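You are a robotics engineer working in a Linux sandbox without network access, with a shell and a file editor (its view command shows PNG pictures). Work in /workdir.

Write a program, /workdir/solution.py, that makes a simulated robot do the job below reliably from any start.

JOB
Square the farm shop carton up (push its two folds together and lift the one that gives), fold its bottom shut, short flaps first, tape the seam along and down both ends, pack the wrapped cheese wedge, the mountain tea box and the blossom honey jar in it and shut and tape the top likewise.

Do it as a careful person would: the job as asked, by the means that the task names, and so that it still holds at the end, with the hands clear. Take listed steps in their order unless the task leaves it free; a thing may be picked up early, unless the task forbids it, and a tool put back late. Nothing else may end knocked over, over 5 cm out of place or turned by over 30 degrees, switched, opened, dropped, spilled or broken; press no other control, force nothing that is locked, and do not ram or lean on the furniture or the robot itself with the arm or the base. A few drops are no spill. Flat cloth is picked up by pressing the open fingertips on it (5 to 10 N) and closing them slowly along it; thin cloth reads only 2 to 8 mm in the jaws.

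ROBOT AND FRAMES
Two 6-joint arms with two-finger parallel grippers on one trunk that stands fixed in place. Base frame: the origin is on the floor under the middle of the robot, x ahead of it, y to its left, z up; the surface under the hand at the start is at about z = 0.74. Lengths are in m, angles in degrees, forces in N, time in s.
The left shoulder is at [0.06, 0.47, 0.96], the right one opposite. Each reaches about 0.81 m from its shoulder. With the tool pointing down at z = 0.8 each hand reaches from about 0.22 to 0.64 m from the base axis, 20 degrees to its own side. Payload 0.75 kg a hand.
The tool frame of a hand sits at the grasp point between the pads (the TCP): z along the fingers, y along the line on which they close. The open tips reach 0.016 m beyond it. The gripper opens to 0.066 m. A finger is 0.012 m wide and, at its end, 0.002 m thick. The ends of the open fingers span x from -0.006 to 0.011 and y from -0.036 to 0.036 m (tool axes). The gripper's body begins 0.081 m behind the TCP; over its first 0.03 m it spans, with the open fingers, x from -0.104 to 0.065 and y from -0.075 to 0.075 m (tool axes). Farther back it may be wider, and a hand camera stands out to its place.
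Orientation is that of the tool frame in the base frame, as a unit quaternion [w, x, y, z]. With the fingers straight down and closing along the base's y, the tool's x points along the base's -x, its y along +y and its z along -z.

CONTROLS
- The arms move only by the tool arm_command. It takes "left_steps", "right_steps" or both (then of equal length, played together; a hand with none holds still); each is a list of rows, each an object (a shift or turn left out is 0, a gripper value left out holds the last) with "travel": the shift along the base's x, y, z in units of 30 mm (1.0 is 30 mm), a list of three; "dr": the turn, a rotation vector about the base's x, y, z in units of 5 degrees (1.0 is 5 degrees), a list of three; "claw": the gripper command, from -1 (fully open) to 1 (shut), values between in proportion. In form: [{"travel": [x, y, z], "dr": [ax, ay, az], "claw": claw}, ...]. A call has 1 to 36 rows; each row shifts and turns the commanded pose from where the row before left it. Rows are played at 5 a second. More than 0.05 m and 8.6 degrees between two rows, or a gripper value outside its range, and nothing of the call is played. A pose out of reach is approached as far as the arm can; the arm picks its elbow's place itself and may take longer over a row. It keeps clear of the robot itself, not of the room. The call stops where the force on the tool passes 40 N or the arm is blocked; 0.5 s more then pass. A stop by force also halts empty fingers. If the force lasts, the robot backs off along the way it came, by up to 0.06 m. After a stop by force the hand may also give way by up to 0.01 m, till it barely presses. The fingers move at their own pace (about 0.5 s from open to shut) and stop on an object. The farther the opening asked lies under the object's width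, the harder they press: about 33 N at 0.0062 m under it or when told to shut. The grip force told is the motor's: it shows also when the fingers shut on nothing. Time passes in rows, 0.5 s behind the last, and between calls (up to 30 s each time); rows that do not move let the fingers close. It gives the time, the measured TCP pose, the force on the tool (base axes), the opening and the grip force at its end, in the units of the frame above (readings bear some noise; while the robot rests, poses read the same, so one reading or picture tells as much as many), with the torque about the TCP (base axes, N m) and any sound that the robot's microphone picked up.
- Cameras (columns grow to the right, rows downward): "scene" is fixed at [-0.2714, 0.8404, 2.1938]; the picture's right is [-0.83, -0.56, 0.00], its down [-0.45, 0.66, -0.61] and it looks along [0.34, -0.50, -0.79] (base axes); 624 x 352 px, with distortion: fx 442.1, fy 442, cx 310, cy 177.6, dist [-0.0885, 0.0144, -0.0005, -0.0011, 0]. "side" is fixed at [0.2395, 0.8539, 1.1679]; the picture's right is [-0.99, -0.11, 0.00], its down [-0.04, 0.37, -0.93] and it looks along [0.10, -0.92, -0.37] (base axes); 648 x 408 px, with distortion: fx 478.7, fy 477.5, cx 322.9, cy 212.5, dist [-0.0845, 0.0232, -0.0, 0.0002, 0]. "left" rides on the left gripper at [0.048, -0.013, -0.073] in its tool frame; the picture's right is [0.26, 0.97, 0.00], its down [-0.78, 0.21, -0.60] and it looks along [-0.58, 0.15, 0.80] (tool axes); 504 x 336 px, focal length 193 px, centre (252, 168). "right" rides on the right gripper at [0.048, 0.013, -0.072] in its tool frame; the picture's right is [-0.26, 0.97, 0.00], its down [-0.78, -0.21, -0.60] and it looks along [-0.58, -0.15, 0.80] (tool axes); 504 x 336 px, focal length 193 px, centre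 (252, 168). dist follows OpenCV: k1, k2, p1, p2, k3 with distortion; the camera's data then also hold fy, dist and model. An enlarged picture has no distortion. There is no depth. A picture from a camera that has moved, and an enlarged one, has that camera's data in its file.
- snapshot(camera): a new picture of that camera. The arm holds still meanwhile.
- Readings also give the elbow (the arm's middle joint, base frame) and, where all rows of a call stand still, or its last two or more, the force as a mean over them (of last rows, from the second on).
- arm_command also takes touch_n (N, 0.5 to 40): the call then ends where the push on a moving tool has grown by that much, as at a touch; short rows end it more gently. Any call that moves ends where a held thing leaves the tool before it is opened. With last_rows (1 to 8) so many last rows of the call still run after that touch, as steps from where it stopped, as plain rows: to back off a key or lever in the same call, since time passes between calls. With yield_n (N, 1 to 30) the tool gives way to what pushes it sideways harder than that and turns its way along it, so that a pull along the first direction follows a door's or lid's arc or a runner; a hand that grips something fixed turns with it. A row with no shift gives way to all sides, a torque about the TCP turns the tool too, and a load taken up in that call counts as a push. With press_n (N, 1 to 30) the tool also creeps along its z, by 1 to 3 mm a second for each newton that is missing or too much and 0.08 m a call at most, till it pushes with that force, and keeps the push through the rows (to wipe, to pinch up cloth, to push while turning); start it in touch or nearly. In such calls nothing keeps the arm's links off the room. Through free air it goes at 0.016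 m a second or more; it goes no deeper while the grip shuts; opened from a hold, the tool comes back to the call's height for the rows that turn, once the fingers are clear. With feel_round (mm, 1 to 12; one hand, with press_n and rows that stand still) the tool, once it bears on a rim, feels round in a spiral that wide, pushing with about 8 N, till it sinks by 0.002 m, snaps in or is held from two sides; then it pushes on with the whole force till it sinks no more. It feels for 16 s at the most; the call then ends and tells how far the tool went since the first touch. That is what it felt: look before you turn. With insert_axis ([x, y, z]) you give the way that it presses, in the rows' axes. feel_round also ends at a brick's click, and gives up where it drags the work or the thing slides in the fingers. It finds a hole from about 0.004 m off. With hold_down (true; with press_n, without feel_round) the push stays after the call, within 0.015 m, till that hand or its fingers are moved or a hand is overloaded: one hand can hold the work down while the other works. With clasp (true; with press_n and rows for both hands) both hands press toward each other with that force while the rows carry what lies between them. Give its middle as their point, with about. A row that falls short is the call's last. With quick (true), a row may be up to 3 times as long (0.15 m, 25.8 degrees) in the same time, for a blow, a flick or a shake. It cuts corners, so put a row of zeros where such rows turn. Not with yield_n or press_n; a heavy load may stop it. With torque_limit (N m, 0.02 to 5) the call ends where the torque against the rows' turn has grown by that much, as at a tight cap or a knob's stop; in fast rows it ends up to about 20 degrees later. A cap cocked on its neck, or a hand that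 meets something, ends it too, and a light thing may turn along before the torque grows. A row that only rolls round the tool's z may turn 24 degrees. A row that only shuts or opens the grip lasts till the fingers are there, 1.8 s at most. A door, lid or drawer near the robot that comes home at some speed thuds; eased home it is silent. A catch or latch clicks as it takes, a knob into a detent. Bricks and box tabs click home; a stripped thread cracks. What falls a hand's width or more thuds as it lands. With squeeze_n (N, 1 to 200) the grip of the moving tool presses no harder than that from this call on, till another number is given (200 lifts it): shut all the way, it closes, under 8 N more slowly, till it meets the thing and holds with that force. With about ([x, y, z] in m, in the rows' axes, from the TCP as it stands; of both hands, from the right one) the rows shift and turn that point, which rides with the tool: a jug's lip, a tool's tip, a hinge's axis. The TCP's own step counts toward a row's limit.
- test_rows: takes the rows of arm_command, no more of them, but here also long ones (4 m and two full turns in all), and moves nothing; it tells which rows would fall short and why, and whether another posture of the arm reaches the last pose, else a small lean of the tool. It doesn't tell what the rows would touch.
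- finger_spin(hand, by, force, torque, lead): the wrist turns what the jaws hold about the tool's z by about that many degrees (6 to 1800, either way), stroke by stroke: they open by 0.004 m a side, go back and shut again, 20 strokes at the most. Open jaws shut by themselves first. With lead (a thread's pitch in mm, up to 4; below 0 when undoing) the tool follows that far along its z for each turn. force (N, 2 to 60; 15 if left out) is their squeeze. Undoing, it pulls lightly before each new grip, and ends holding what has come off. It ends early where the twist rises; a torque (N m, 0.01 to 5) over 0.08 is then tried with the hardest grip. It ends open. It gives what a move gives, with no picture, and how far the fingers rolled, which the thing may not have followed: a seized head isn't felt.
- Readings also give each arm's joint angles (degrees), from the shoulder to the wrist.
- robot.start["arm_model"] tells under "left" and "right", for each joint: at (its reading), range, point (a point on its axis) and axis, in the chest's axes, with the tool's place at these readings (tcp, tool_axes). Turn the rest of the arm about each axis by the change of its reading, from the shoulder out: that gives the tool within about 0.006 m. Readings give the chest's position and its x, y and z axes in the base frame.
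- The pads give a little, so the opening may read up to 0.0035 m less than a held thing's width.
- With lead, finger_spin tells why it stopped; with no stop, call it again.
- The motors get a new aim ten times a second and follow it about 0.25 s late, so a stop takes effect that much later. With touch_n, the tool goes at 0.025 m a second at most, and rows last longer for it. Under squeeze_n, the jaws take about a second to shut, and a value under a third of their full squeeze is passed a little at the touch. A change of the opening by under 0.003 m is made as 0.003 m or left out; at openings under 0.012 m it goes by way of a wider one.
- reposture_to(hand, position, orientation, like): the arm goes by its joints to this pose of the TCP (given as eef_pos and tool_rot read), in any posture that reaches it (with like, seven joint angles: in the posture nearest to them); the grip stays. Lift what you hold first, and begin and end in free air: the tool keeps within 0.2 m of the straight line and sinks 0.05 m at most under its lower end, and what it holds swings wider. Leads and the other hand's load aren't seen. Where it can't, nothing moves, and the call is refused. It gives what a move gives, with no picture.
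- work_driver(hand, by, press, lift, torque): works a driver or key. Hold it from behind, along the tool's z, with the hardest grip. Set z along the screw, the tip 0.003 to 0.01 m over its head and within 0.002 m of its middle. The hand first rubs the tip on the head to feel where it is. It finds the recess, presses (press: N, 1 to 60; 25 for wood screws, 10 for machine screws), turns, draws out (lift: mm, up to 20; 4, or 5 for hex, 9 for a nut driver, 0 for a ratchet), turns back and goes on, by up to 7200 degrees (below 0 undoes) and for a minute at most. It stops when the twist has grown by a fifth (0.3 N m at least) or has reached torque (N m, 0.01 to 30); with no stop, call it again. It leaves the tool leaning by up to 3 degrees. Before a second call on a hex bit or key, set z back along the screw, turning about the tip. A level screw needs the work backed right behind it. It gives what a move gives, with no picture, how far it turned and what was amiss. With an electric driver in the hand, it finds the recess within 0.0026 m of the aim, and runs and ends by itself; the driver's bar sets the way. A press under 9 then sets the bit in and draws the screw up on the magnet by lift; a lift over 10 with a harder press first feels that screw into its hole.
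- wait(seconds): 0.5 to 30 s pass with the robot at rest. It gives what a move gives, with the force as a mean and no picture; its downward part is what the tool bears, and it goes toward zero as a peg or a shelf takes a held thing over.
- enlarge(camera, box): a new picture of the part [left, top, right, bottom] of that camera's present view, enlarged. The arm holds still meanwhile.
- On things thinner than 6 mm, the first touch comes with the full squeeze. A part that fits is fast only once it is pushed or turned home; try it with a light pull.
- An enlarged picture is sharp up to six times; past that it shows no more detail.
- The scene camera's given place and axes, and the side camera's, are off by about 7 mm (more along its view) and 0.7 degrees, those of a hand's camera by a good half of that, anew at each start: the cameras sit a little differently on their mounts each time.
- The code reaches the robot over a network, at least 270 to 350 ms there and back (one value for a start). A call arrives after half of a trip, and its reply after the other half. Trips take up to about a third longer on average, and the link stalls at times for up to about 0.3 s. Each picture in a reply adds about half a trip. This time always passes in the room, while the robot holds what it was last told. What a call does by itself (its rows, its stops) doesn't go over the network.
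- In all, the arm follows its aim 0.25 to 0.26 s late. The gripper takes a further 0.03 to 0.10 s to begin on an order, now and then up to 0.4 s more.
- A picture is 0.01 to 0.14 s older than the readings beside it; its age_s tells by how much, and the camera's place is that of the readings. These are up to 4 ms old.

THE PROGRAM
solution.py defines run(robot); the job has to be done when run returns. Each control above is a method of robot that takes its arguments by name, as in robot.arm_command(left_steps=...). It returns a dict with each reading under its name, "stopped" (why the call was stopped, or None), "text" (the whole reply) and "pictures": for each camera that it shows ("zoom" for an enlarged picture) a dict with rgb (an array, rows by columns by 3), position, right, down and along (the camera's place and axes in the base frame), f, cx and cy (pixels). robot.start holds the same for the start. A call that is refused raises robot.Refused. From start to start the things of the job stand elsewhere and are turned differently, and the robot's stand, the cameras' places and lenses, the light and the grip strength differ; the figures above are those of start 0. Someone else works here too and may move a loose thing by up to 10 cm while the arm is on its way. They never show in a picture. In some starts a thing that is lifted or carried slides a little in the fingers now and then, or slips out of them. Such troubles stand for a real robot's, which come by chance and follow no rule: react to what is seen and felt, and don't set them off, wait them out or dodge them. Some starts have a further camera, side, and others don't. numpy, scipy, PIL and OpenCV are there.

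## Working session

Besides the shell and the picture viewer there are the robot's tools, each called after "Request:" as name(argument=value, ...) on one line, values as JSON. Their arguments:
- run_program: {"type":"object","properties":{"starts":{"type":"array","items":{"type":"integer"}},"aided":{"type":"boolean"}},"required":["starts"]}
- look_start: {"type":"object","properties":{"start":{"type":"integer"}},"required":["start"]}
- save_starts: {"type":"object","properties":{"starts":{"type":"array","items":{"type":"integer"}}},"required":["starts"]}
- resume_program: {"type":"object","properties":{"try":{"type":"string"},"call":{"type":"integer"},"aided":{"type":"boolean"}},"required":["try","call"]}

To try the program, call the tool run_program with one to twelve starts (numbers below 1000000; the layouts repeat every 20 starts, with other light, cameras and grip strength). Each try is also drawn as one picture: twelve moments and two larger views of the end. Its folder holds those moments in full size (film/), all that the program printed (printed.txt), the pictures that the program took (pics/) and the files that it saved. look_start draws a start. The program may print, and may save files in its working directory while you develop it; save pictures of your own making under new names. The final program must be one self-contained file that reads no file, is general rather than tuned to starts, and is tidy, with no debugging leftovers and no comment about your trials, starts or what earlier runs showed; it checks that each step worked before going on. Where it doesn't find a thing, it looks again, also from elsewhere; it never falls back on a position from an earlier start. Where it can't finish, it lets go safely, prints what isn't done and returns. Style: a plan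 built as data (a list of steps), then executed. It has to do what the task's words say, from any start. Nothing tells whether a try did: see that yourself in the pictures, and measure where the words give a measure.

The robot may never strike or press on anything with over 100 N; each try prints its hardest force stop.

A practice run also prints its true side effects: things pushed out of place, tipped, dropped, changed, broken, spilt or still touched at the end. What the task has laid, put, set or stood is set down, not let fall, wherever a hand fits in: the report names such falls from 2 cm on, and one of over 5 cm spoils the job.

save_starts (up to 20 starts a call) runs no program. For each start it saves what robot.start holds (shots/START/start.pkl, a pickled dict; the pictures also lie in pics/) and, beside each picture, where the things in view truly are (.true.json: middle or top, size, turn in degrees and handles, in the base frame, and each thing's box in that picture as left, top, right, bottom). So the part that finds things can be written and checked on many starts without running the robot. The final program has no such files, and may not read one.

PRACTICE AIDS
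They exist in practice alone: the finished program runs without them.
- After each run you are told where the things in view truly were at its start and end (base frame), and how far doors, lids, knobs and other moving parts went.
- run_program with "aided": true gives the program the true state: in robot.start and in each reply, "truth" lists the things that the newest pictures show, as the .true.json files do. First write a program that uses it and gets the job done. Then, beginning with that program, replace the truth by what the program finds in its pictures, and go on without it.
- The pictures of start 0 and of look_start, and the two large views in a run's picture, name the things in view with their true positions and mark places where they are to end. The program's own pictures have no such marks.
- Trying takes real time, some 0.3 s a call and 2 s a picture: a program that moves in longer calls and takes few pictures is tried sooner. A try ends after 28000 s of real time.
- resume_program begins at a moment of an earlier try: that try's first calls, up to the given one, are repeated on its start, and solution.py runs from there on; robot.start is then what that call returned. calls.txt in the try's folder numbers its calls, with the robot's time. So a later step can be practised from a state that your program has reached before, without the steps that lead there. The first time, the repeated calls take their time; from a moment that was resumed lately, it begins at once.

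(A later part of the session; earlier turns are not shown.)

View /workdir/v/all_scene0.png

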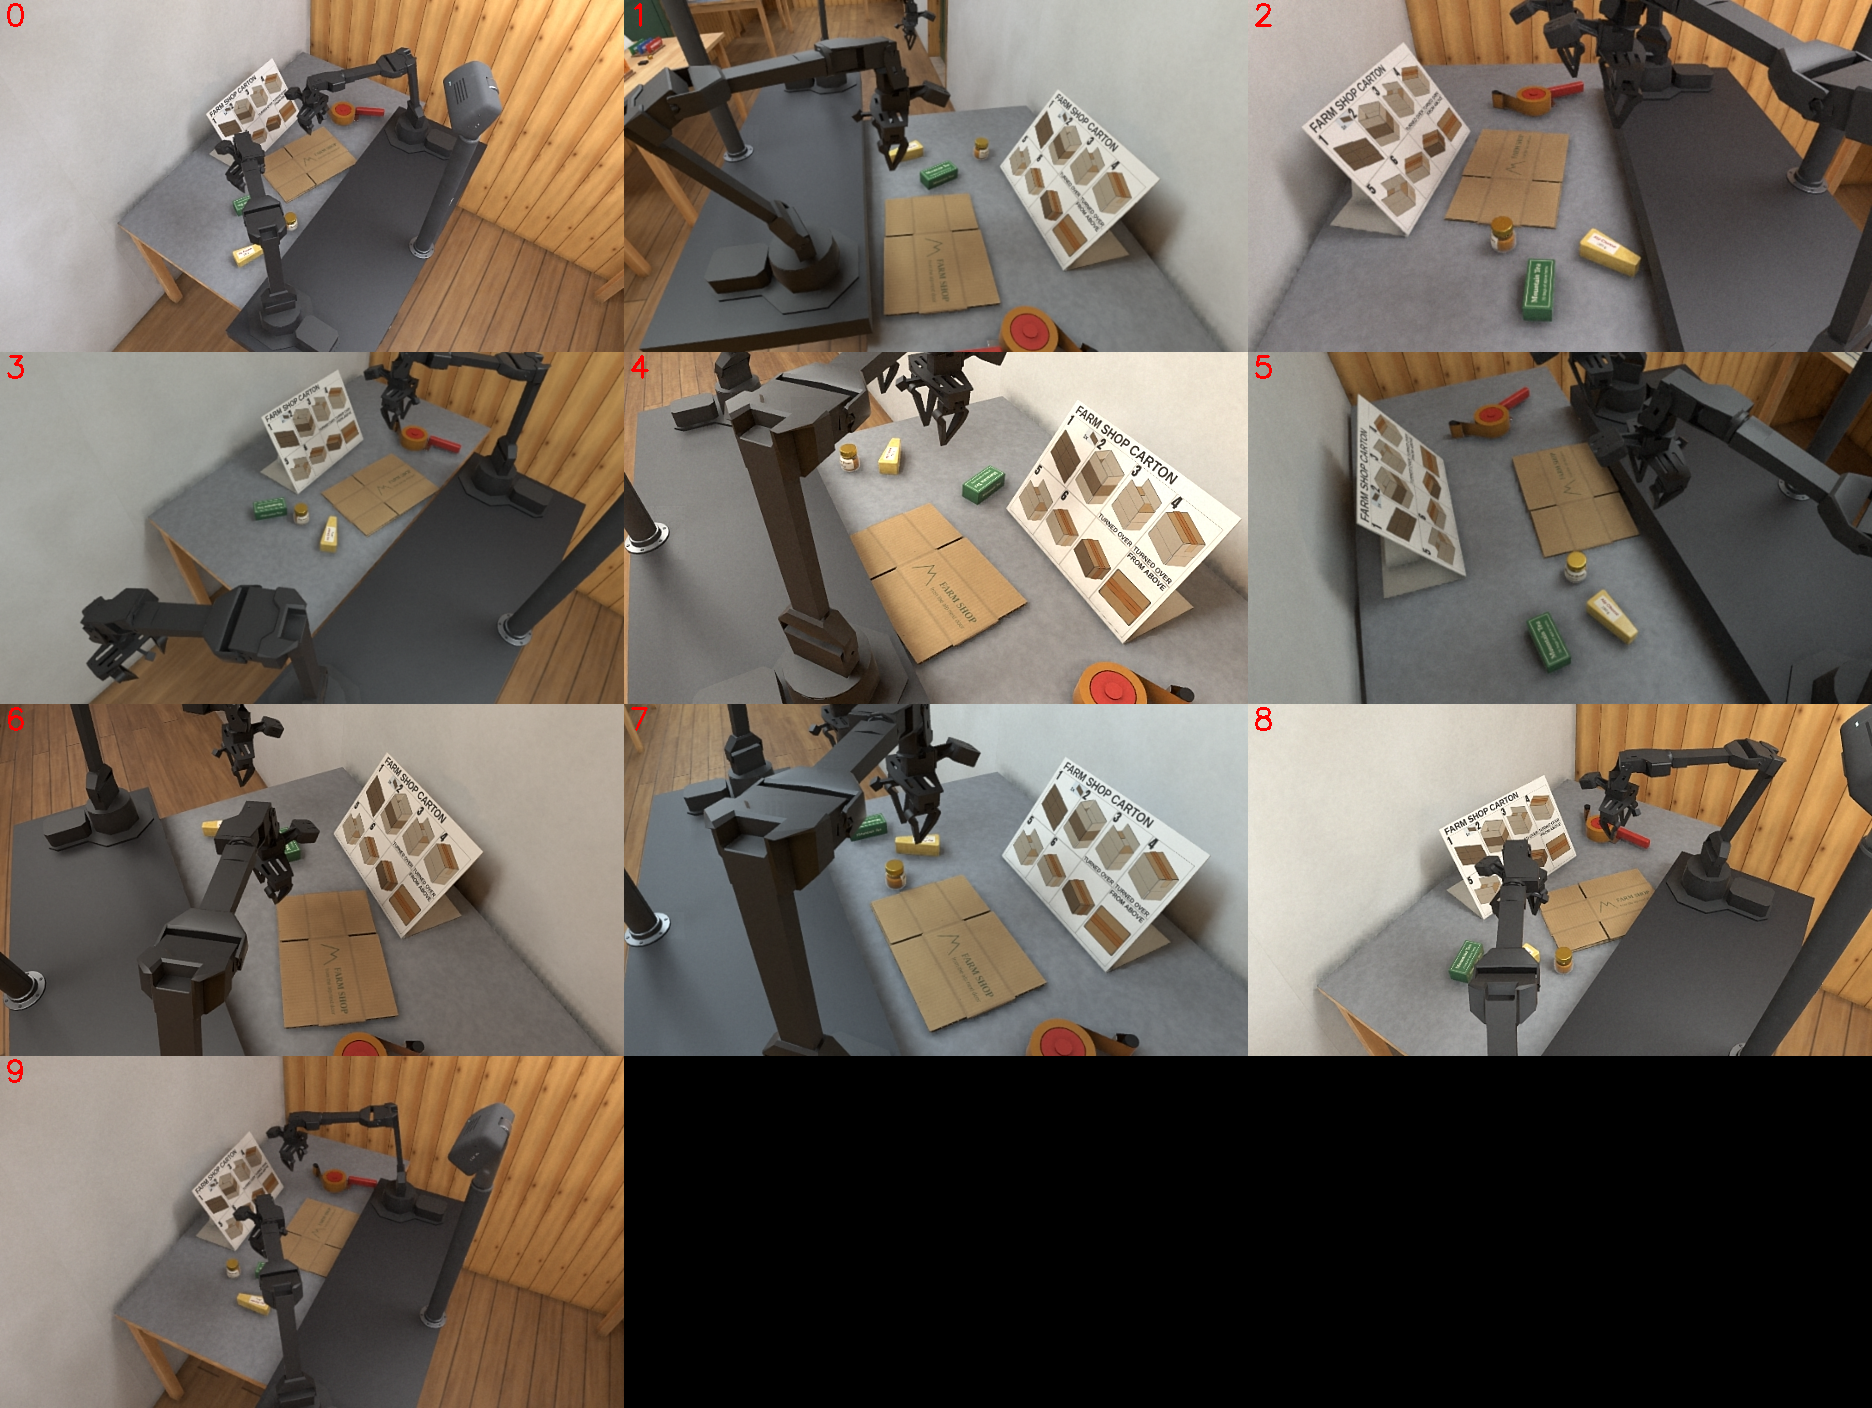

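View /workdir/v/all_scene1.png

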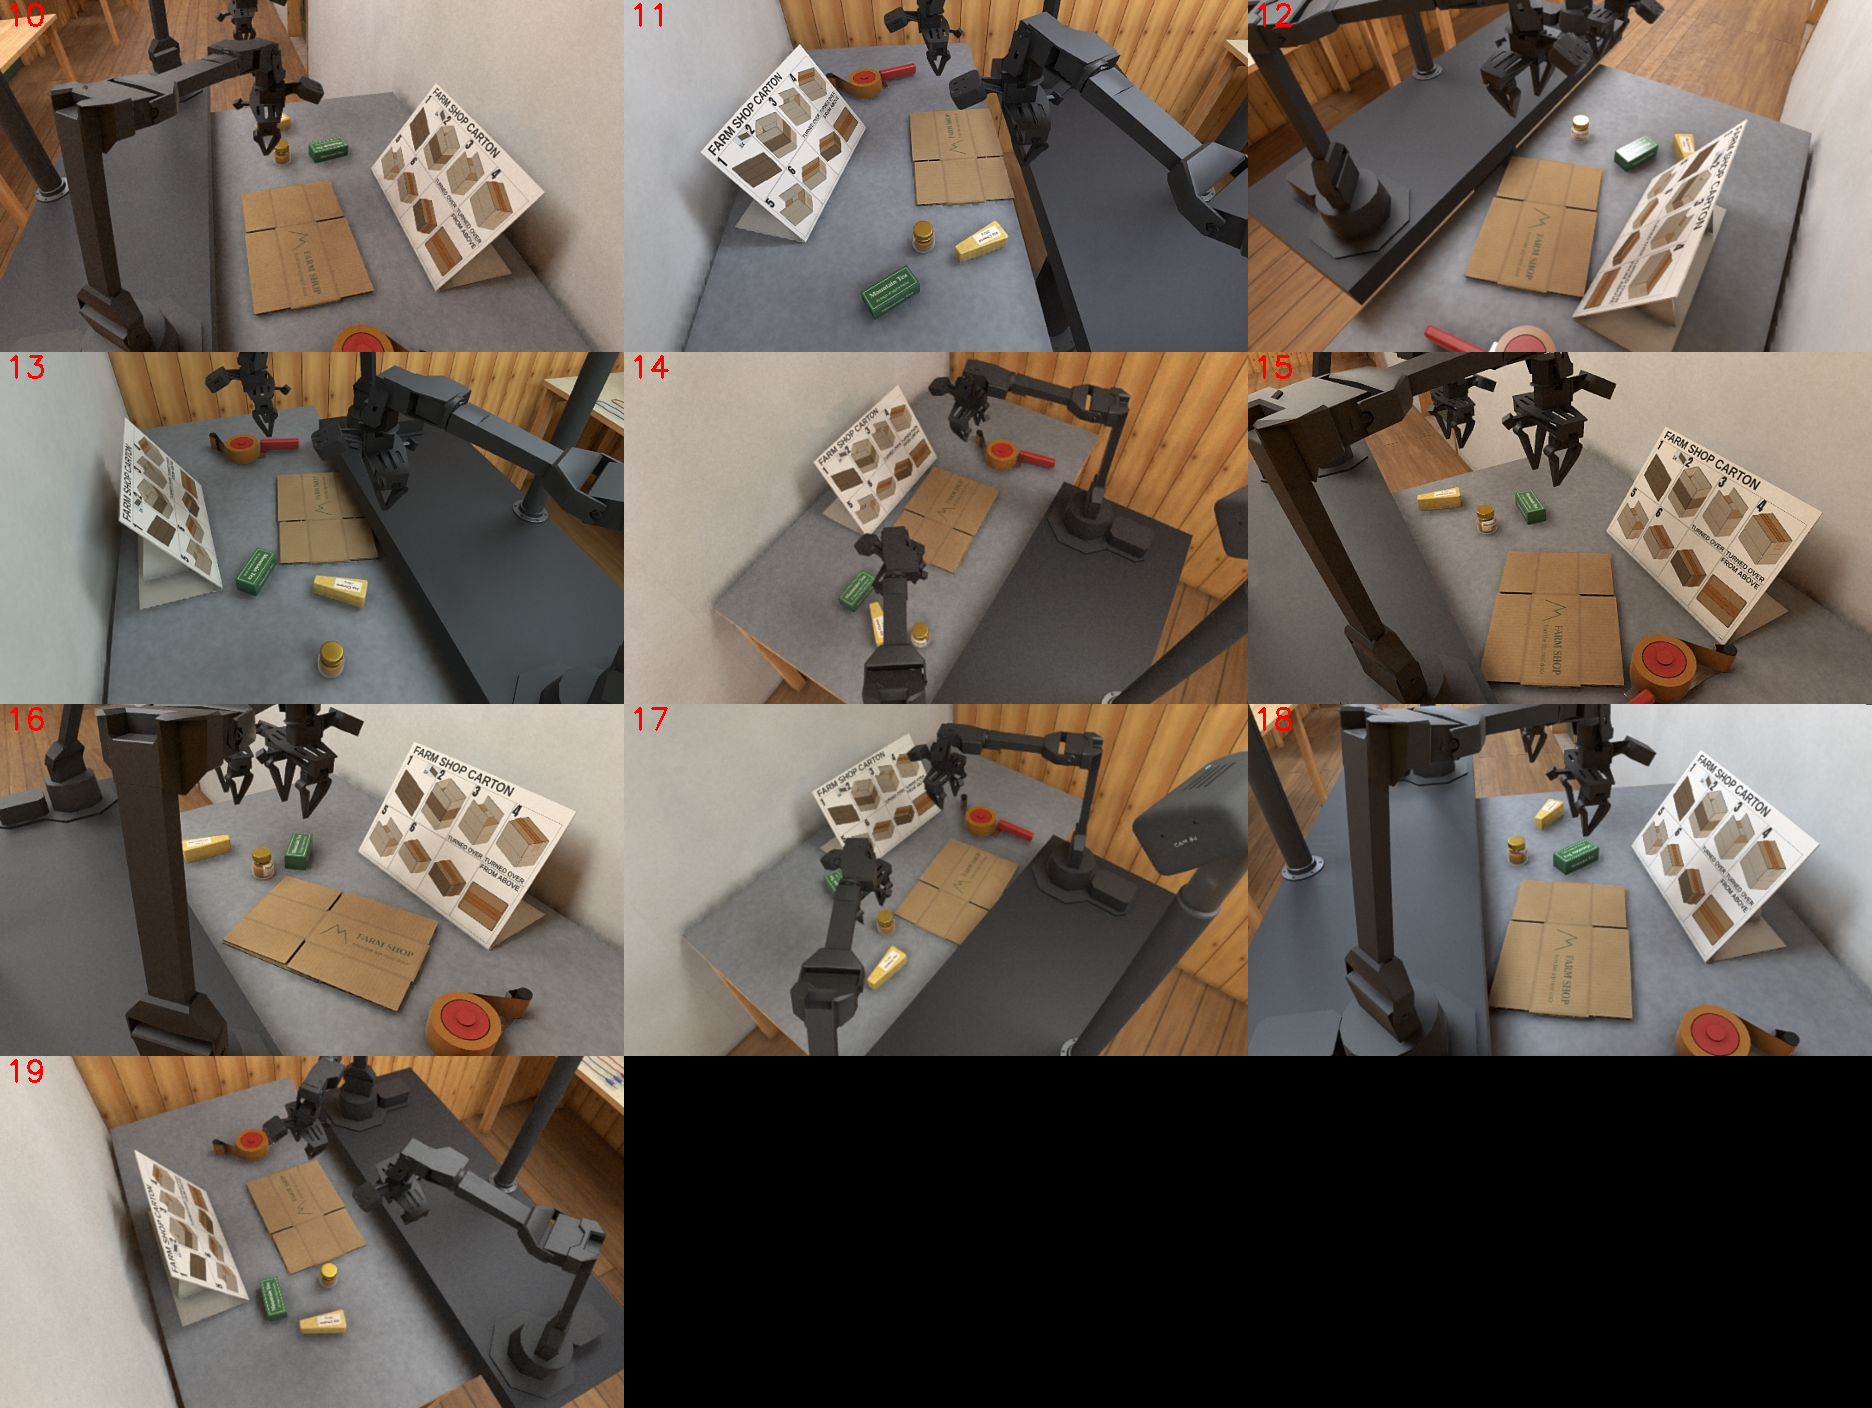

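```bash
cd /workdir; cat > solution.py <<'EOF'
import numpy as np, cv2, json
def run(robot):
    print([a for a in dir(robot) if not a.startswith('_')])
    print(json.dumps(robot.start.get('truth')))
    for cam,box in [('scene',[370,40,624,300]),('scene',[380,90,520,200]),('scene',[470,100,624,220]),('scene',[380,160,560,290]),('side',[200,100,450,260]),('right',[0,60,160,200])]:
        r=robot.enlarge(camera=cam,box=box)
        print(r['text'])
        print({k:(v.shape if k=='rgb' else v) for k,v in r['pictures']['zoom'].items()})
    r=robot.snapshot(camera='scene')
    print(r.keys(), r['text'])
    r=robot.arm_command(left_steps=[{'travel':[0,0,1]}])
    print(r.keys(), r['pictures'].keys(), r['text'])
    r=robot.test_rows(left_steps=[{'travel':[0,0,-10]},{'dr':[-18,0,0]}])
    print(r.keys(), r['text'])
    r=robot.wait(seconds=0.5)
    print(r.keys(), r['text'])
EOF
```

```text
(no output)
```

Request:
run_program(starts=[4], aided=true)

```text
start 4: the program ran to its end; ended at 7 s after 10 calls; force stops 0; side effects: none; picture: runs/002_start4/film.png
truly, at the start (base frame, m): farm shop carton middle [0.299, -0.181, 0.742], turned -84.0 degrees; wrapped cheese wedge middle [0.395, 0.15, 0.76], turned 57.0 degrees; farm shop carton inside top [0.254, -0.186, 0.818], turned -84.0 degrees; mountain tea box middle [0.557, -0.071, 0.76], turned -159.0 degrees; blossom honey jar middle [0.281, 0.178, 0.771], turned -70.0 degrees; farm shop carton back wall middle [0.316, -0.33, 0.751], turned to 178.0 degrees (shut 90.0, open 0.0); farm shop carton back top flap middle [0.404, -0.32, 0.751], turned to 0.0 degrees (shut 90.0, open 0.0); farm shop carton left wall middle [0.295, -0.147, 0.748], turned to 2.0 degrees (shut 90.0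, open 0.0); farm shop carton front top flap middle [0.387, -0.171, 0.742], turned to 0.0 degrees (shut 90.0, open 0.0); farm shop carton left top flap middle [0.379, -0.137, 0.748], turned to 0.0 degrees (shut 90.0, open 0.0); farm shop carton right wall middle [0.32, -0.365, 0.744], turned to 2.0 degrees (shut 90.0, open 0.0); farm shop carton right top flap middle [0.404, -0.356, 0.744], turned to -0.0 degrees (shut 90.0, open 0.0); farm shop carton back bottom flap middle [0.227, -0.34, 0.751], turned to 0.0 degrees (shut 90.0, open 0.0); farm shop carton left bottom flap middle [0.21, -0.156, 0.748], turned to 0.0 degrees (shut 90.0, open 0.0); farm shop carton front bottom flap middle [0.21, -0.191, 0.742], turned to 0.0 degrees (shut 90.0, open 0.0); farm shop carton right bottom flap middle [0.235, -0.375, 0.744], turned to -0.0 degrees (shut 90.0, open 0.0)
truly, at the end (base frame, m): farm shop carton middle [0.299, -0.181, 0.742], turned -84.0 degrees; wrapped cheese wedge middle [0.395, 0.15, 0.76], turned 57.0 degrees; farm shop carton inside top [0.254, -0.186, 0.818], turned -84.0 degrees; mountain tea box middle [0.557, -0.071, 0.76], turned -159.0 degrees; blossom honey jar middle [0.281, 0.178, 0.771], turned -70.0 degrees; farm shop carton back wall middle [0.316, -0.33, 0.751], turned to 178.0 degrees (shut 90.0, open 0.0); farm shop carton back top flap middle [0.404, -0.32, 0.751], turned to 0.0 degrees (shut 90.0, open 0.0); farm shop carton left wall middle [0.295, -0.147, 0.748], turned to 2.0 degrees (shut 90.0, open 0.0); farm shop carton front top flap middle [0.387, -0.171, 0.742], turned to 0.0 degrees (shut 90.0, open 0.0); farm shop carton left top flap middle [0.379, -0.137, 0.748], turned to 0.0 degrees (shut 90.0, open 0.0); farm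 shop carton right wall middle [0.32, -0.365, 0.744], turned to 2.0 degrees (shut 90.0, open 0.0); farm shop carton right top flap middle [0.404, -0.356, 0.744], turned to -0.0 degrees (shut 90.0, open 0.0); farm shop carton back bottom flap middle [0.227, -0.34, 0.751], turned to 0.0 degrees (shut 90.0, open 0.0); farm shop carton left bottom flap middle [0.21, -0.156, 0.748], turned to 0.0 degrees (shut 90.0, open 0.0); farm shop carton front bottom flap middle [0.21, -0.191, 0.742], turned to 0.0 degrees (shut 90.0, open 0.0); farm shop carton right bottom flap middle [0.235, -0.375, 0.744], turned to -0.0 degrees (shut 90.0, open 0.0)
truly, parts that move: farm shop carton back wall turns from 90 (shut) to 0 (open) degrees: 178 at the start, 178 to 178 on the way, 178 at the end; farm shop carton back top flap turns from 90 (shut) to 0 (open) degrees: 0 at the start, 0 to 0 on the way, 0 at the end; farm shop carton left wall turns from 90 (shut) to 0 (open) degrees: 2 at the start, 2 to 2 on the way, 2 at the end; farm shop carton front top flap turns from 90 (shut) to 0 (open) degrees: 0 at the start, 0 to 0 on the way, 0 at the end; farm shop carton left top flap turns from 90 (shut) to 0 (open) degrees: 0 at the start, 0 to 0 on the way, 0 at the end; farm shop carton right wall turns from 90 (shut) to 0 (open) degrees: 2 at the start, 2 to 2 on the way, 2 at the end; farm shop carton right top flap turns from 90 (shut) to 0 (open) degrees: -0 at the start, -0 to -0 on the way, -0 at the end; farm shop carton back bottom flap turns from 90 (shut) to 0 (open) degrees: 0 at the start, 0 to 0 on the way, 0 at the end
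, 'clock', 'left_eef_pos', 'left_tool_rot', 'left_wrist_force', 'left_moment', 'left_grip_width', 'left_finger_force', 'left_joint angles', 'left_elbow', 'right_eef_pos', 'right_tool_rot', 'right_wrist_force', 'right_moment', 'right_grip_width', 'right_finger_force', 'right_joint angles', 'right_elbow', "left joints allow a turn about the tool's z of", 'chest position', 'chest axes', 'truth', 'pictures']) dict_keys([]) clock: 4.8
left_eef_pos: [0.3455, 0.0669, 1.0616]
left_tool_rot: [-0.004, 0.003, 1.0, 0.007]
left_wrist_force: [-9.1, 12.7, -6.5]
left_moment: [-0.14, -0.04, 0.03]
left_grip_width: 0.0659
left_finger_force: 0.0
left_joint angles: [54.7, 31.4, 0.0, 43.9, 0.0, 105.7, 54.3]
left_elbow: [0.1799, 0.301, 1.1848]
right_eef_pos: [0.3449, -0.2355, 1.073]
right_tool_rot: [-0.005, -0.001, 1.0, -0.005]
right_wrist_force: [1.2, 2.2, 0.9]
right_moment: [-0.09, 0.16, 0.0]
right_grip_width: 0.0659
right_finger_force: 0.1
right_joint angles: [39.5, 2.5, 0.0, 84.5, 0.0, 93.9, 39.3]
right_elbow: [0.1159, -0.424, 1.257]
left joints allow a turn about the tool's z of: [230.0, -120.0]
chest position: [0.0, -0.0, 0.96]
chest axes: [[1.0, 0.0, 0.0], [0.0, 1.0, 0.0], [0.0, 0.0, 1.0]]
dict_keys(['stopped', 'text', 'every row is in reach', 'truth', 'pictures']) every row is in reach
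dict_keys(['stopped', 'text', 'clock', 'left_eef_pos', 'left_tool_rot', 'left_wrist_force', 'left_mean force', 'left_moment', 'left_grip_width', 'left_finger_force', 'left_joint angles', 'left_elbow', 'right_eef_pos', 'right_tool_rot', 'right_wrist_force', 'right_mean force', 'right_moment', 'right_grip_width', 'right_finger_force', 'right_joint angles', 'right_elbow', 'chest position', 'chest axes', 'truth', 'pictures']) clock: 6.6
left_eef_pos: [0.3456, 0.0669, 1.0621]
left_tool_rot: [-0.004, 0.003, 1.0, 0.007]
left_wrist_force: [-9.8, 12.2, -7.6]
left_mean force: [-8.99, 12.32, -7.15]
left_moment: [-0.17, -0.08, 0.02]
left_grip_width: 0.0659
left_finger_force: 0.0
left_joint angles: [54.7, 31.4, 0.0, 43.7, 0.0, 105.8, 54.3]
left_elbow: [0.1799, 0.301, 1.1848]
right_eef_pos: [0.3448, -0.2355, 1.073]
right_tool_rot: [-0.005, -0.001, 1.0, -0.005]
right_wrist_force: [2.0, 2.3, 1.3]
right_mean force: [1.99, 1.47, 1.28]
right_moment: [-0.07, 0.12, 0.0]
right_grip_width: 0.0659
right_finger_force: 0.0
right_joint angles: [39.5, 2.5, 0.0, 84.6, 0.0, 93.9, 39.3]
right_elbow: [0.1159, -0.424, 1.257]
chest position: [0.0, -0.0, 0.96]
chest axes: [[1.0, 0.0, 0.0], [0.0, 1.0, 0.0], [0.0, 0.0, 1.0]]
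```

```bash
cd /workdir; ls -R runs/002_start4 | head -60; cat runs/002_start4/calls.txt; head -c 1500 runs/002_start4/printed.txt; grep -n "rgb" runs/002_start4/printed.txt | cut -c1-400
```

```text
runs/002_start4:
calls.txt
film
film.png
pics
printed.txt
solution.py

runs/002_start4/film:
00_0s.png
01_0s.png
02_0s.png
03_4s.png
04_4s.png
05_4s.png
06_4s.png
07_4s.png
08_4s.png
09_7s.png
10_7s.png
11_7s.png

runs/002_start4/pics:
000_left.json
000_left.png
000_right.json
000_right.png
000_scene.json
000_scene.png
000_side.json
000_side.png
001_zoom.json
001_zoom.png
002_zoom.json
002_zoom.png
003_zoom.json
003_zoom.png
004_zoom.json
004_zoom.png
005_zoom.json
005_zoom.png
006_zoom.json
006_zoom.png
007_scene.json
007_scene.png
1 0.2 s enlarge
2 0.8 s enlarge
3 1.4 s enlarge
4 1.9 s enlarge
5 2.4 s enlarge
6 3.0 s enlarge
7 3.5 s snapshot
8 4.8 s arm_command
9 5.2 s test_rows
10 6.6 s wait
['Refused', 'start']
[{"name": "farm shop carton", "centre": [0.299, -0.181, 0.742], "size": [0.22, 0.101, 0.004], "yaw": -84.0, "tilt": 0, "foot_top_z": [0.74, 0.743]}, {"name": "wrapped cheese wedge", "centre": [0.395, 0.15, 0.76], "size": [0.12, 0.052, 0.04], "yaw": 57.0, "tilt": 0, "foot_top_z": [0.74, 0.78]}, {"name": "farm shop carton inside", "top": [0.254, -0.186, 0.818], "size": [0.208, 0.138], "yaw": -84.0}, {"name": "mountain tea box", "centre": [0.557, -0.071, 0.76], "size": [0.11, 0.052, 0.04], "yaw": -159.0, "tilt": 0, "foot_top_z": [0.74, 0.78]}, {"name": "blossom honey jar", "centre": [0.281, 0.178, 0.771], "size": [0.052, 0.052, 0.062], "yaw": -70.0, "tilt": 0, "foot_top_z": [0.74, 0.802]}, {"name": "farm shop carton back wall", "centre": [0.316, -0.33, 0.751], "moves": "turns", "axis": [-0.99, -0.11, 0.0], "pivot": [0.328, -0.44, 0.749], "now": 178.0, "shut_open":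 [90.0, 0.0]}, {"name": "farm shop carton back top flap", "centre": [0.404, -0.32, 0.751], "handles": [[0.433, -0.317, 0.751]], "moves": "turns", "axis": [-0.11, 0.99, 0.0], "pivot": [0.366, -0.325, 0.751], "now": 0.0, "shut_open": [90.0, 0.0]}, {"name": "farm shop carton left wall", "centre": [0.295, -0.147, 0.748], "moves": "turns", "axis": [-0.99, -0.11, 0.0], "pivot": [0.303, -0.221, 0.749], "now": 2.0, "shut_open": [90.0, 0.0]}, {"name": "farm shop carton front top flap", "centre": [0.387, -0.171, 0.742], "handles": [[0.417, -0.168, 0.742]], "moves": "turns", "axis": [0.11, -0.99, 0.0], "pivot"4:{'position': array([ 0.0535, -0.8273,  1.4716]), 'right': array([ 0.9036, -0.4285,  0.    ]), 'down': array([-0.2967, -0.6258, -0.7213]), 'along': array([ 0.3091,  0.6518, -0.6926]), 'f': 563.4, 'cx': 192.7, 'cy': 185.1, 'age_s': 0.044, 'rgb': (350, 624, 3)}
6:{'position': array([ 0.0535, -0.8273,  1.4716]), 'right': array([ 0.9036, -0.4285,  0.    ]), 'down': array([-0.2967, -0.6258, -0.7213]), 'along': array([ 0.3091,  0.6518, -0.6926]), 'f': 1373.6, 'cx': -131.6, 'cy': 278.8, 'age_s': 0.015, 'rgb': (350, 624, 3)}
8:{'position': array([ 0.0535, -0.8273,  1.4716]), 'right': array([ 0.9036, -0.4285,  0.    ]), 'down': array([-0.2967, -0.6258, -0.7213]), 'along': array([ 0.3091,  0.6518, -0.6926]), 'f': 1227.9, 'cx': -315.8, 'cy': 226.2, 'age_s': 0.019, 'rgb': (350, 624, 3)}
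10:{'position': array([ 0.0535, -0.8273,  1.4716]), 'right': array([ 0.9036, -0.4285,  0.    ]), 'down': array([-0.2967, -0.6258, -0.7213]), 'along': array([ 0.3091,  0.6518, -0.6926]), 'f': 1149.2, 'cx': -116.5, 'cy': 46.8, 'age_s': 0.016, 'rgb': (350, 624, 3)}
12:{'position': array([0.4143, 0.6821, 1.2685]), 'right': array([-0.9923,  0.1237,  0.    ]), 'down': array([ 0.0584,  0.4684, -0.8816]), 'along': array([-0.109 , -0.8748, -0.472 ]), 'f': 1223.9, 'cx': 318.5, 'cy': 288.9, 'age_s': 0.013, 'rgb': (411, 648, 3)}
14:{'position': array([ 0.2978, -0.222 ,  1.146 ]), 'right': array([ 0.2552,  0.9669, -0.0118]), 'down': array([ 0.7824, -0.1992,  0.59  ]), 'along': array([ 0.5682, -0.1598, -0.8073]), 'f': 463.2, 'cx': 604.8, 'cy': 259.2, 'age_s': 0.026, 'rgb': (336, 504, 3)}
```

```bash
cd /workdir; python3 -c "
import cv2,numpy as np
p='runs/002_start4/pics/'
a=[cv2.imread(p+f'00{i}_zoom.png') for i in (1,2,3,4)]
cv2.imwrite('v/a.png',cv2.resize(np.vstack([np.hstack(a[:2]),np.hstack(a[2:])]),None,fx=1.4,fy=1.4,interpolation=cv2.INTER_CUBIC))
"; python3 - <<'EOF'
import json
t=json.loads(open('/workdir/runs/002_start4/printed.txt').read().split('\n')[1])
for x in t: print(x)
EOF
```

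```text
{'name': 'farm shop carton', 'centre': [0.299, -0.181, 0.742], 'size': [0.22, 0.101, 0.004], 'yaw': -84.0, 'tilt': 0, 'foot_top_z': [0.74, 0.743]}
{'name': 'wrapped cheese wedge', 'centre': [0.395, 0.15, 0.76], 'size': [0.12, 0.052, 0.04], 'yaw': 57.0, 'tilt': 0, 'foot_top_z': [0.74, 0.78]}
{'name': 'farm shop carton inside', 'top': [0.254, -0.186, 0.818], 'size': [0.208, 0.138], 'yaw': -84.0}
{'name': 'mountain tea box', 'centre': [0.557, -0.071, 0.76], 'size': [0.11, 0.052, 0.04], 'yaw': -159.0, 'tilt': 0, 'foot_top_z': [0.74, 0.78]}
{'name': 'blossom honey jar', 'centre': [0.281, 0.178, 0.771], 'size': [0.052, 0.052, 0.062], 'yaw': -70.0, 'tilt': 0, 'foot_top_z': [0.74, 0.802]}
{'name': 'farm shop carton back wall', 'centre': [0.316, -0.33, 0.751], 'moves': 'turns', 'axis': [-0.99, -0.11, 0.0], 'pivot': [0.328, -0.44, 0.749], 'now': 178.0, 'shut_open': [90.0, 0.0]}
{'name': 'farm shop carton back top flap', 'centre': [0.404, -0.32, 0.751], 'handles': [[0.433, -0.317, 0.751]], 'moves': 'turns', 'axis': [-0.11, 0.99, 0.0], 'pivot': [0.366, -0.325, 0.751], 'now': 0.0, 'shut_open': [90.0, 0.0]}
{'name': 'farm shop carton left wall', 'centre': [0.295, -0.147, 0.748], 'moves': 'turns', 'axis': [-0.99, -0.11, 0.0], 'pivot': [0.303, -0.221, 0.749], 'now': 2.0, 'shut_open': [90.0, 0.0]}
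{'name': 'farm shop carton front top flap', 'centre': [0.387, -0.171, 0.742], 'handles': [[0.417, -0.168, 0.742]], 'moves': 'turns', 'axis': [0.11, -0.99, 0.0], 'pivot': [0.349, -0.176, 0.742], 'now': 0.0, 'shut_open': [90.0, 0.0]}
{'name': 'farm shop carton left top flap', 'centre': [0.379, -0.137, 0.748], 'handles': [[0.409, -0.134, 0.748]], 'moves': 'turns', 'axis': [-0.11, 0.99, -0.03], 'pivot': [0.341, -0.141, 0.748], 'now': 0.0, 'shut_open': [90.0, 0.0]}
{'name': 'farm shop carton right wall', 'centre': [0.32, -0.365, 0.744], 'moves': 'turns', 'axis': [-0.99, -0.11, 0.0], 'pivot': [0.311, -0.291, 0.743], 'now': 2.0, 'shut_open': [90.0, 0.0]}
{'name': 'farm shop carton right top flap', 'centre': [0.404, -0.356, 0.744], 'handles': [[0.433, -0.352, 0.744]], 'moves': 'turns', 'axis': [0.11, -0.99, 0.03], 'pivot': [0.366, -0.36, 0.744], 'now': -0.0, 'shut_open': [90.0, 0.0]}
{'name': 'farm shop carton back bottom flap', 'centre': [0.227, -0.34, 0.751], 'handles': [[0.202, -0.379, 0.751]], 'moves': 'turns', 'axis': [0.11, -0.99, 0.0], 'pivot': [0.265, -0.336, 0.751], 'now': 0.0, 'shut_open': [90.0, 0.0]}
{'name': 'farm shop carton left bottom flap', 'centre': [0.21, -0.156, 0.748], 'handles': [[0.184, -0.183, 0.749]], 'moves': 'turns', 'axis': [0.11, -0.99, 0.03], 'pivot': [0.248, -0.152, 0.748], 'now': 0.0, 'shut_open': [90.0, 0.0]}
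{'name': 'farm shop carton front bottom flap', 'centre': [0.21, -0.191, 0.742], 'handles': [[0.177, -0.159, 0.742]], 'moves': 'turns', 'axis': [-0.11, 0.99, 0.0], 'pivot': [0.248, -0.187, 0.742], 'now': 0.0, 'shut_open': [90.0, 0.0]}
{'name': 'farm shop carton right bottom flap', 'centre': [0.235, -0.375, 0.744], 'handles': [[0.203, -0.354, 0.744]], 'moves': 'turns', 'axis': [-0.11, 0.99, -0.03], 'pivot': [0.273, -0.37, 0.744], 'now': -0.0, 'shut_open': [90.0, 0.0]}
```

View /workdir/v/a.png

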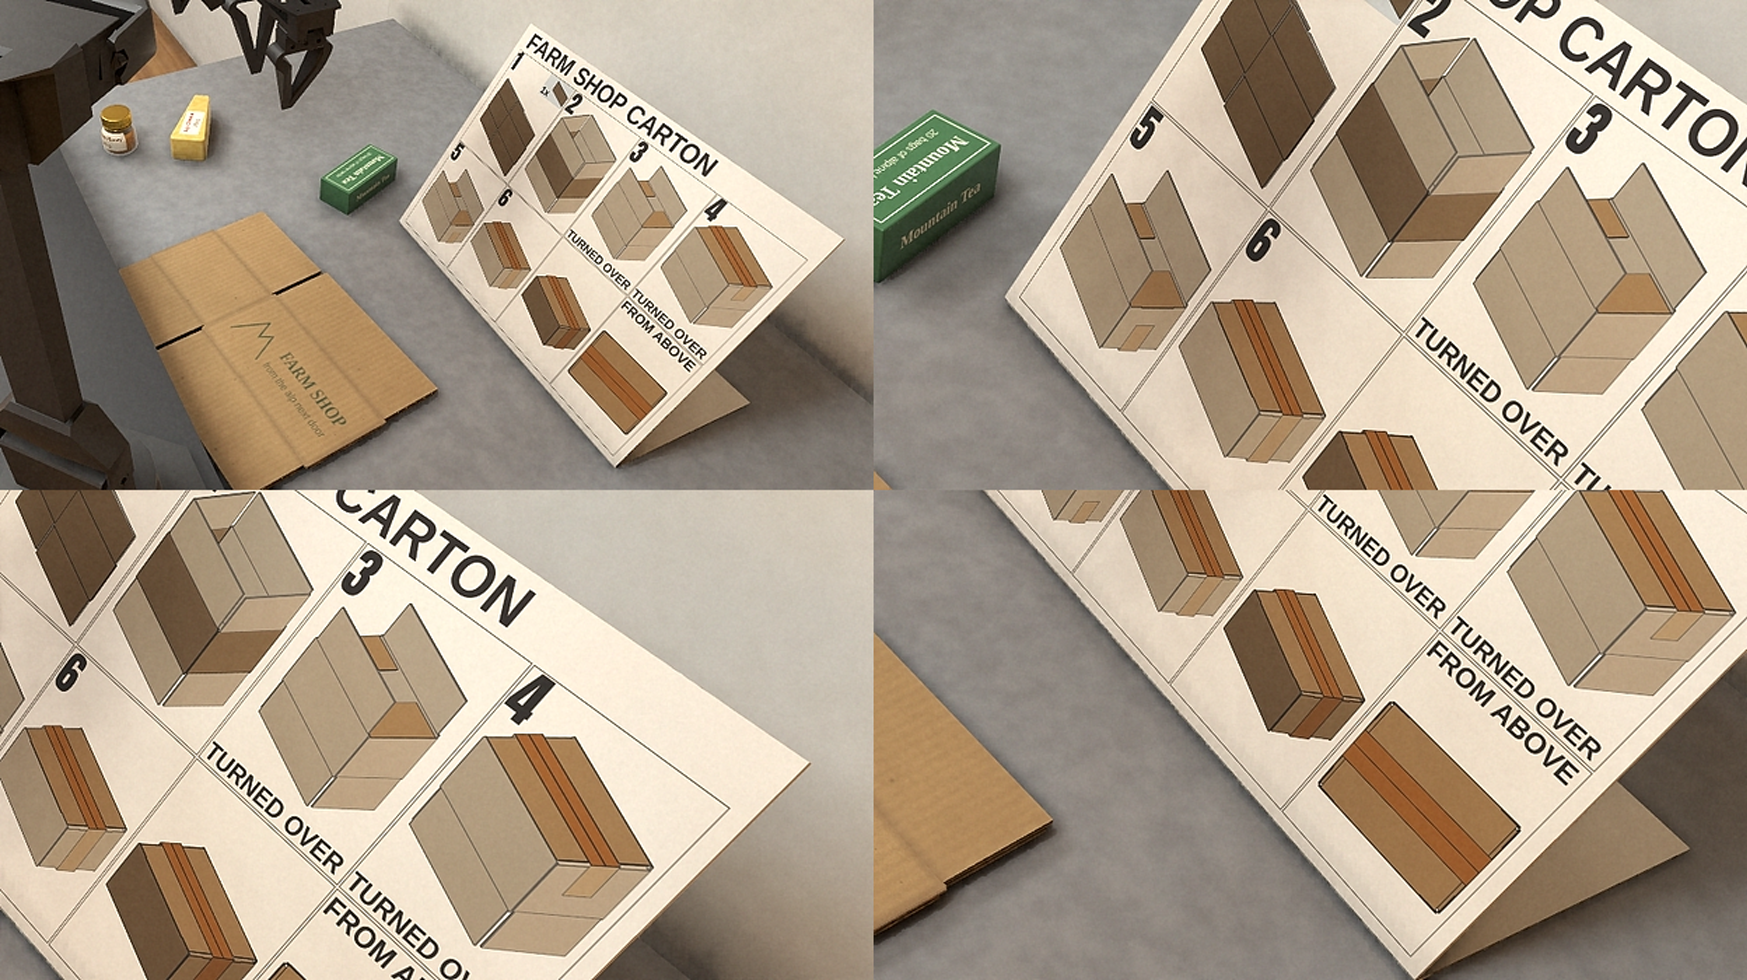

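```bash
cd /workdir
cat > solution.py <<'EOF'
import numpy as np, cv2, json
from scipy.spatial.transform import Rotation as Ro
def q2R(q): return Ro.from_quat([q[1],q[2],q[3],q[0]]).as_matrix()
def R2q(R):
    q=Ro.from_matrix(R).as_quat(); return [q[3],q[0],q[1],q[2]]
def rv(v): return Ro.from_rotvec(np.radians(v)).as_matrix()
DOWN=np.diag([-1.,1,-1])
def run(robot):
    S={'r':robot.start}
    def pose(h): return np.array(S['r'][h+'_eef_pos']), q2R(S['r'][h+'_tool_rot'])
    def move(h,p,R,claw=None):
        p0,R0=pose(h); d=np.array(p)-p0; w=np.degrees(Ro.from_matrix(R@R0.T).as_rotvec())
        n=int(max(np.linalg.norm(d)/0.03,np.linalg.norm(w)/7,1))+1
        rows=[{'travel':list(d/n/0.03),'dr':list(w/n/5)} for i in range(n)]
        if claw is not None: rows[0]['claw']=claw
        S['r']=robot.arm_command(**{h+'_steps':rows})
        p1,R1=pose(h)
        print(h,'err',np.round(p1-p,4),np.round(np.degrees(Ro.from_matrix(R1@R.T).as_rotvec()),1),S['r']['stopped'],S['r'][h+'_wrist_force'],S['r'][h+'_joint angles'])
    g=[t for t in robot.start['truth'] if 'gun' in t['name']][0]; print(g)
    c=np.array(g['centre']); a=np.radians(g['yaw']); ex=np.array([np.cos(a),np.sin(a),0]); ey=np.array([-ex[1],ex[0],0])
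    cam=np.array([0.048,0.013,-0.072]); al=np.array([-0.58,-0.15,0.80])
    def look(target,dist,R):
        p=target-R@al*dist-R@cam
        move('right',p,R)
        move('right',p,R)
        r=robot.enlarge(camera='right',box=[100,0,400,200])
        print([t for t in r['truth'] if 'gun' in t['name']])
    al=np.array([-0.58,-0.15,0.80])+0.35*np.array([0.78,0.21,0.6]); al/=np.linalg.norm(al)
    look(c,0.3,DOWN)
    look(c+ex*0.07,0.2,rv([0,15,0])@DOWN)
    look(c+ex*0.07,0.2,rv([0,0,-40])@DOWN)
    look(c+ex*0.05,0.2,rv([0,0,-70])@rv([0,-30,0])@DOWN)
    move('right',c+[0,0,0.25],DOWN)
    look(c+ex*0.05,0.2,rv([0,0,110])@rv([0,-30,0])@DOWN)
    robot.enlarge(camera='side',box=[260,130,390,210])
    robot.enlarge(camera='scene',box=[300,80,410,140])
EOF
```

```text
(no output)
```

Request:
run_program(starts=[0], aided=true)

```text
start 0: the program ran to its end; ended at 27 s after 18 calls; force stops 0; side effects: none; picture: runs/003_start0/film.png
truly, at the start (base frame, m): farm shop carton middle [0.41, -0.09, 0.742], turned -112.0 degrees; wrapped cheese wedge middle [0.308, 0.318, 0.76], turned -118.0 degrees; farm shop carton inside top [0.369, -0.073, 0.818], turned -112.0 degrees; mountain tea box middle [0.448, 0.152, 0.76], turned 60.0 degrees; blossom honey jar middle [0.26, 0.132, 0.771], turned -87.0 degrees; farm shop carton back bottom flap middle [0.272, -0.195, 0.751], turned to 0.0 degrees (shut 90.0, open 0.0); farm shop carton front bottom flap middle [0.328, -0.056, 0.742], turned to 0.0 degrees (shut 90.0, open 0.0); farm shop carton back wall middle [0.354, -0.229, 0.751], turned to 178.0 degrees (shut 90.0, open 0.0); farm shop carton left bottom flap middle [0.345, -0.025, 0.748], turned to 0.0 degrees (shut 90.0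, open 0.0); farm shop carton left wall middle [0.423, -0.057, 0.748], turned to 2.0 degrees (shut 90.0, open 0.0); farm shop carton back top flap middle [0.436, -0.262, 0.751], turned to 0.0 degrees (shut 90.0, open 0.0); farm shop carton front top flap middle [0.493, -0.123, 0.742], turned to 0.0 degrees (shut 90.0, open 0.0); farm shop carton left top flap middle [0.502, -0.089, 0.748], turned to 0.0 degrees (shut 90.0, open 0.0); leaflet middle [0.66, -0.177, 0.873], turned -91.0 degrees; red tape gun middle [0.365, -0.506, 0.769], turned 28.0 degrees
truly, at the end (base frame, m): farm shop carton middle [0.41, -0.09, 0.742], turned -112.0 degrees; wrapped cheese wedge middle [0.308, 0.318, 0.76], turned -118.0 degrees; farm shop carton inside top [0.369, -0.073, 0.818], turned -112.0 degrees; mountain tea box middle [0.448, 0.152, 0.76], turned 60.0 degrees; blossom honey jar middle [0.26, 0.132, 0.771], turned -87.0 degrees; red tape gun middle [0.365, -0.506, 0.769], turned 28.0 degrees; farm shop carton back top flap middle [0.436, -0.262, 0.751], turned to 0.0 degrees (shut 90.0, open 0.0); farm shop carton right wall middle [0.341, -0.261, 0.744], turned to 2.0 degrees (shut 90.0, open 0.0); farm shop carton back wall middle [0.354, -0.229, 0.751], turned to 178.0 degrees (shut 90.0, open 0.0); farm shop carton left bottom flap middle [0.345, -0.025, 0.748], turned to 0.0 degrees (shut 90.0, open 0.0); farm shop carton right bottom flap middle [0.262, -0.229, 0.744], turned to -0.0 degrees (shut 90.0, open 0.0); farm shop carton left wall middle [0.423, -0.057, 0.748], turned to 2.0 degrees (shut 90.0, open 0.0); farm shop carton front bottom flap middle [0.328, -0.056, 0.742], turned to 0.0 degrees (shut 90.0, open 0.0); farm shop carton back bottom flap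 middle [0.272, -0.195, 0.751], turned to 0.0 degrees (shut 90.0, open 0.0); leaflet middle [0.66, -0.177, 0.873], turned -91.0 degrees; farm shop carton left top flap middle [0.502, -0.089, 0.748], turned to 0.0 degrees (shut 90.0, open 0.0)
truly, parts that move: farm shop carton back bottom flap turns from 90 (shut) to 0 (open) degrees: 0 at the start, 0 to 0 on the way, 0 at the end; farm shop carton front bottom flap turns from 90 (shut) to 0 (open) degrees: 0 at the start, 0 to 0 on the way, 0 at the end; farm shop carton back wall turns from 90 (shut) to 0 (open) degrees: 178 at the start, 178 to 178 on the way, 178 at the end; farm shop carton left bottom flap turns from 90 (shut) to 0 (open) degrees: 0 at the start, 0 to 0 on the way, 0 at the end; farm shop carton left wall turns from 90 (shut) to 0 (open) degrees: 2 at the start, 2 to 2 on the way, 2 at the end; farm shop carton back top flap turns from 90 (shut) to 0 (open) degrees: 0 at the start, 0 to 0 on the way, 0 at the end; farm shop carton front top flap turns from 90 (shut) to 0 (open) degrees: 0 at the start, 0 to 0 on the way, 0 at the end; farm shop carton left top flap turns from 90 (shut) to 0 (open) degrees: 0 at the start, 0 to 0 on the way, 0 at the end
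{'name': 'red tape gun', 'centre': [0.365, -0.506, 0.769], 'size': [0.307, 0.125, 0.058], 'yaw': 28.0, 'tilt': 0, 'foot_top_z': [0.74, 0.798], 'handles': [[0.291, -0.565, 0.769]]}
right err [-0.0016  0.0008  0.0047] [0.6 0.  0. ] None [1.4, -1.6, 4.1] [-6.2, -15.7, 0.0, 120.6, 0.6, 75.2, -6.3]
right err [ 0.0005 -0.0001  0.0015] [ 0.5 -0.1  0. ] None [-0.5, -1.4, 2.9] [-6.2, -15.2, 0.0, 120.8, 0.4, 74.4, -6.3]
[{'name': 'red tape gun', 'centre': [0.365, -0.506, 0.769], 'size': [0.307, 0.125, 0.058], 'yaw': 28.0, 'tilt': 0, 'foot_top_z': [0.74, 0.798], 'handles': [[0.291, -0.565, 0.769]]}]
right err [-0.0021  0.0011 -0.0024] [-0.1  0.3 -0.2] None [-8.1, -0.6, -2.0] [-0.1, 22.9, 0.0, 94.2, 0.0, 78.2, 0.1]
right err [-0.0005  0.0011 -0.0018] [0.  0.2 0.3] None [-7.7, -0.2, -1.4] [-0.1, 23.1, 0.0, 93.8, 0.0, 78.5, -0.5]
[{'name': 'red tape gun', 'centre': [0.365, -0.506, 0.769], 'size': [0.307, 0.125, 0.058], 'yaw': 28.0, 'tilt': 0, 'foot_top_z': [0.74, 0.798], 'handles': [[0.291, -0.565, 0.769]]}]
right err [ 0.0018 -0.0038 -0.0031] [-0.5  1.  -0.1] None [10.5, 0.2, -1.7] [0.3, 10.2, 0.0, 112.1, -0.5, 58.8, 40.6]
right err [ 0.0002  0.0003 -0.0001] [-0.4 -0.1  0.1] None [9.8, 1.2, -0.9] [0.9, 9.1, 0.0, 113.0, -0.4, 58.0, 41.0]
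[{'name': 'red tape gun', 'centre': [0.365, -0.506, 0.769], 'size': [0.307, 0.125, 0.058], 'yaw': 28.0, 'tilt': 0, 'foot_top_z': [0.74, 0.798], 'handles': [[0.291, -0.565, 0.769]]}]
right err [0.0022 0.0027 0.0073] [-0.1 -1.1  0.6] None [0.4, 0.7, 2.6] [27.0, 8.7, 0.0, 123.4, -37.2, 56.9, 119.9]
right err [-0.0002 -0.0003  0.0015] [-0.6 -0.2 -0.1] None [1.0, 0.5, 3.3] [26.7, 9.6, 0.0, 123.6, -37.0, 56.9, 120.1]
[{'name': 'red tape gun', 'centre': [0.365, -0.506, 0.769], 'size': [0.307, 0.125, 0.058], 'yaw': 28.0, 'tilt': 0, 'foot_top_z': [0.74, 0.798], 'handles': [[0.291, -0.565, 0.769]]}]
right err [-0.0016 -0.0007 -0.0058] [ 0.1  0.6 -0.3] None [-6.8, 0.8, -3.8] [-6.9, -8.9, 0.0, 108.9, 0.0, 80.6, -6.6]
right err [-0.0019  0.0009  0.0022] [ 1.   1.  -0.2] None [-8.1, 4.4, 0.0] [-23.0, 26.7, 0.0, 95.7, 22.1, 81.0, -140.9]
right err [ 0.0006 -0.0026 -0.0002] [0.1 0.1 0.3] None [0.7, -1.1, 1.6] [-23.1, 26.9, 0.0, 95.5, 21.6, 80.0, -141.6]
[{'name': 'red tape gun', 'centre': [0.365, -0.506, 0.769], 'size': [0.307, 0.125, 0.058], 'yaw': 28.0, 'tilt': 0, 'foot_top_z': [0.74, 0.798], 'handles': [[0.291, -0.565, 0.769]]}]
```

```bash
cd /workdir; cat > mos.py <<'EOF'
import cv2,numpy as np,sys,glob
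def mosaic(files,out,cols=3,w=600,labels=None):
    ims=[]
    for i,f in enumerate(files):
        im=cv2.imread(f) if isinstance(f,str) else f
        im=cv2.resize(im,(w,int(im.shape[0]*w/im.shape[1])),interpolation=cv2.INTER_AREA if w<im.shape[1] else cv2.INTER_CUBIC)
        lab=labels[i] if labels else (f.split('/')[-1][:-4] if isinstance(f,str) else str(i))
        cv2.putText(im,lab,(4,16),0,0.55,(255,255,255),3);cv2.putText(im,lab,(4,16),0,0.55,(0,0,200),1)
        ims.append(im)
    rows=[]
    for i in range(0,len(ims),cols):
        r=ims[i:i+cols];H=max(a.shape[0] for a in r)
        r=[cv2.copyMakeBorder(a,0,H-a.shape[0],0,0,0) for a in r]
        while len(r)<min(cols,len(ims)): r.append(np.zeros_like(r[0]))
        rows.append(np.hstack(r))
    cv2.imwrite(out,np.vstack(rows))
if __name__=='__main__':
    mosaic(sys.argv[3:],'v/a.png',int(sys.argv[1]),int(sys.argv[2]))
EOF
python3 mos.py 3 600 runs/003_start0/pics/*zoom.png
```

```text
(no output)
```

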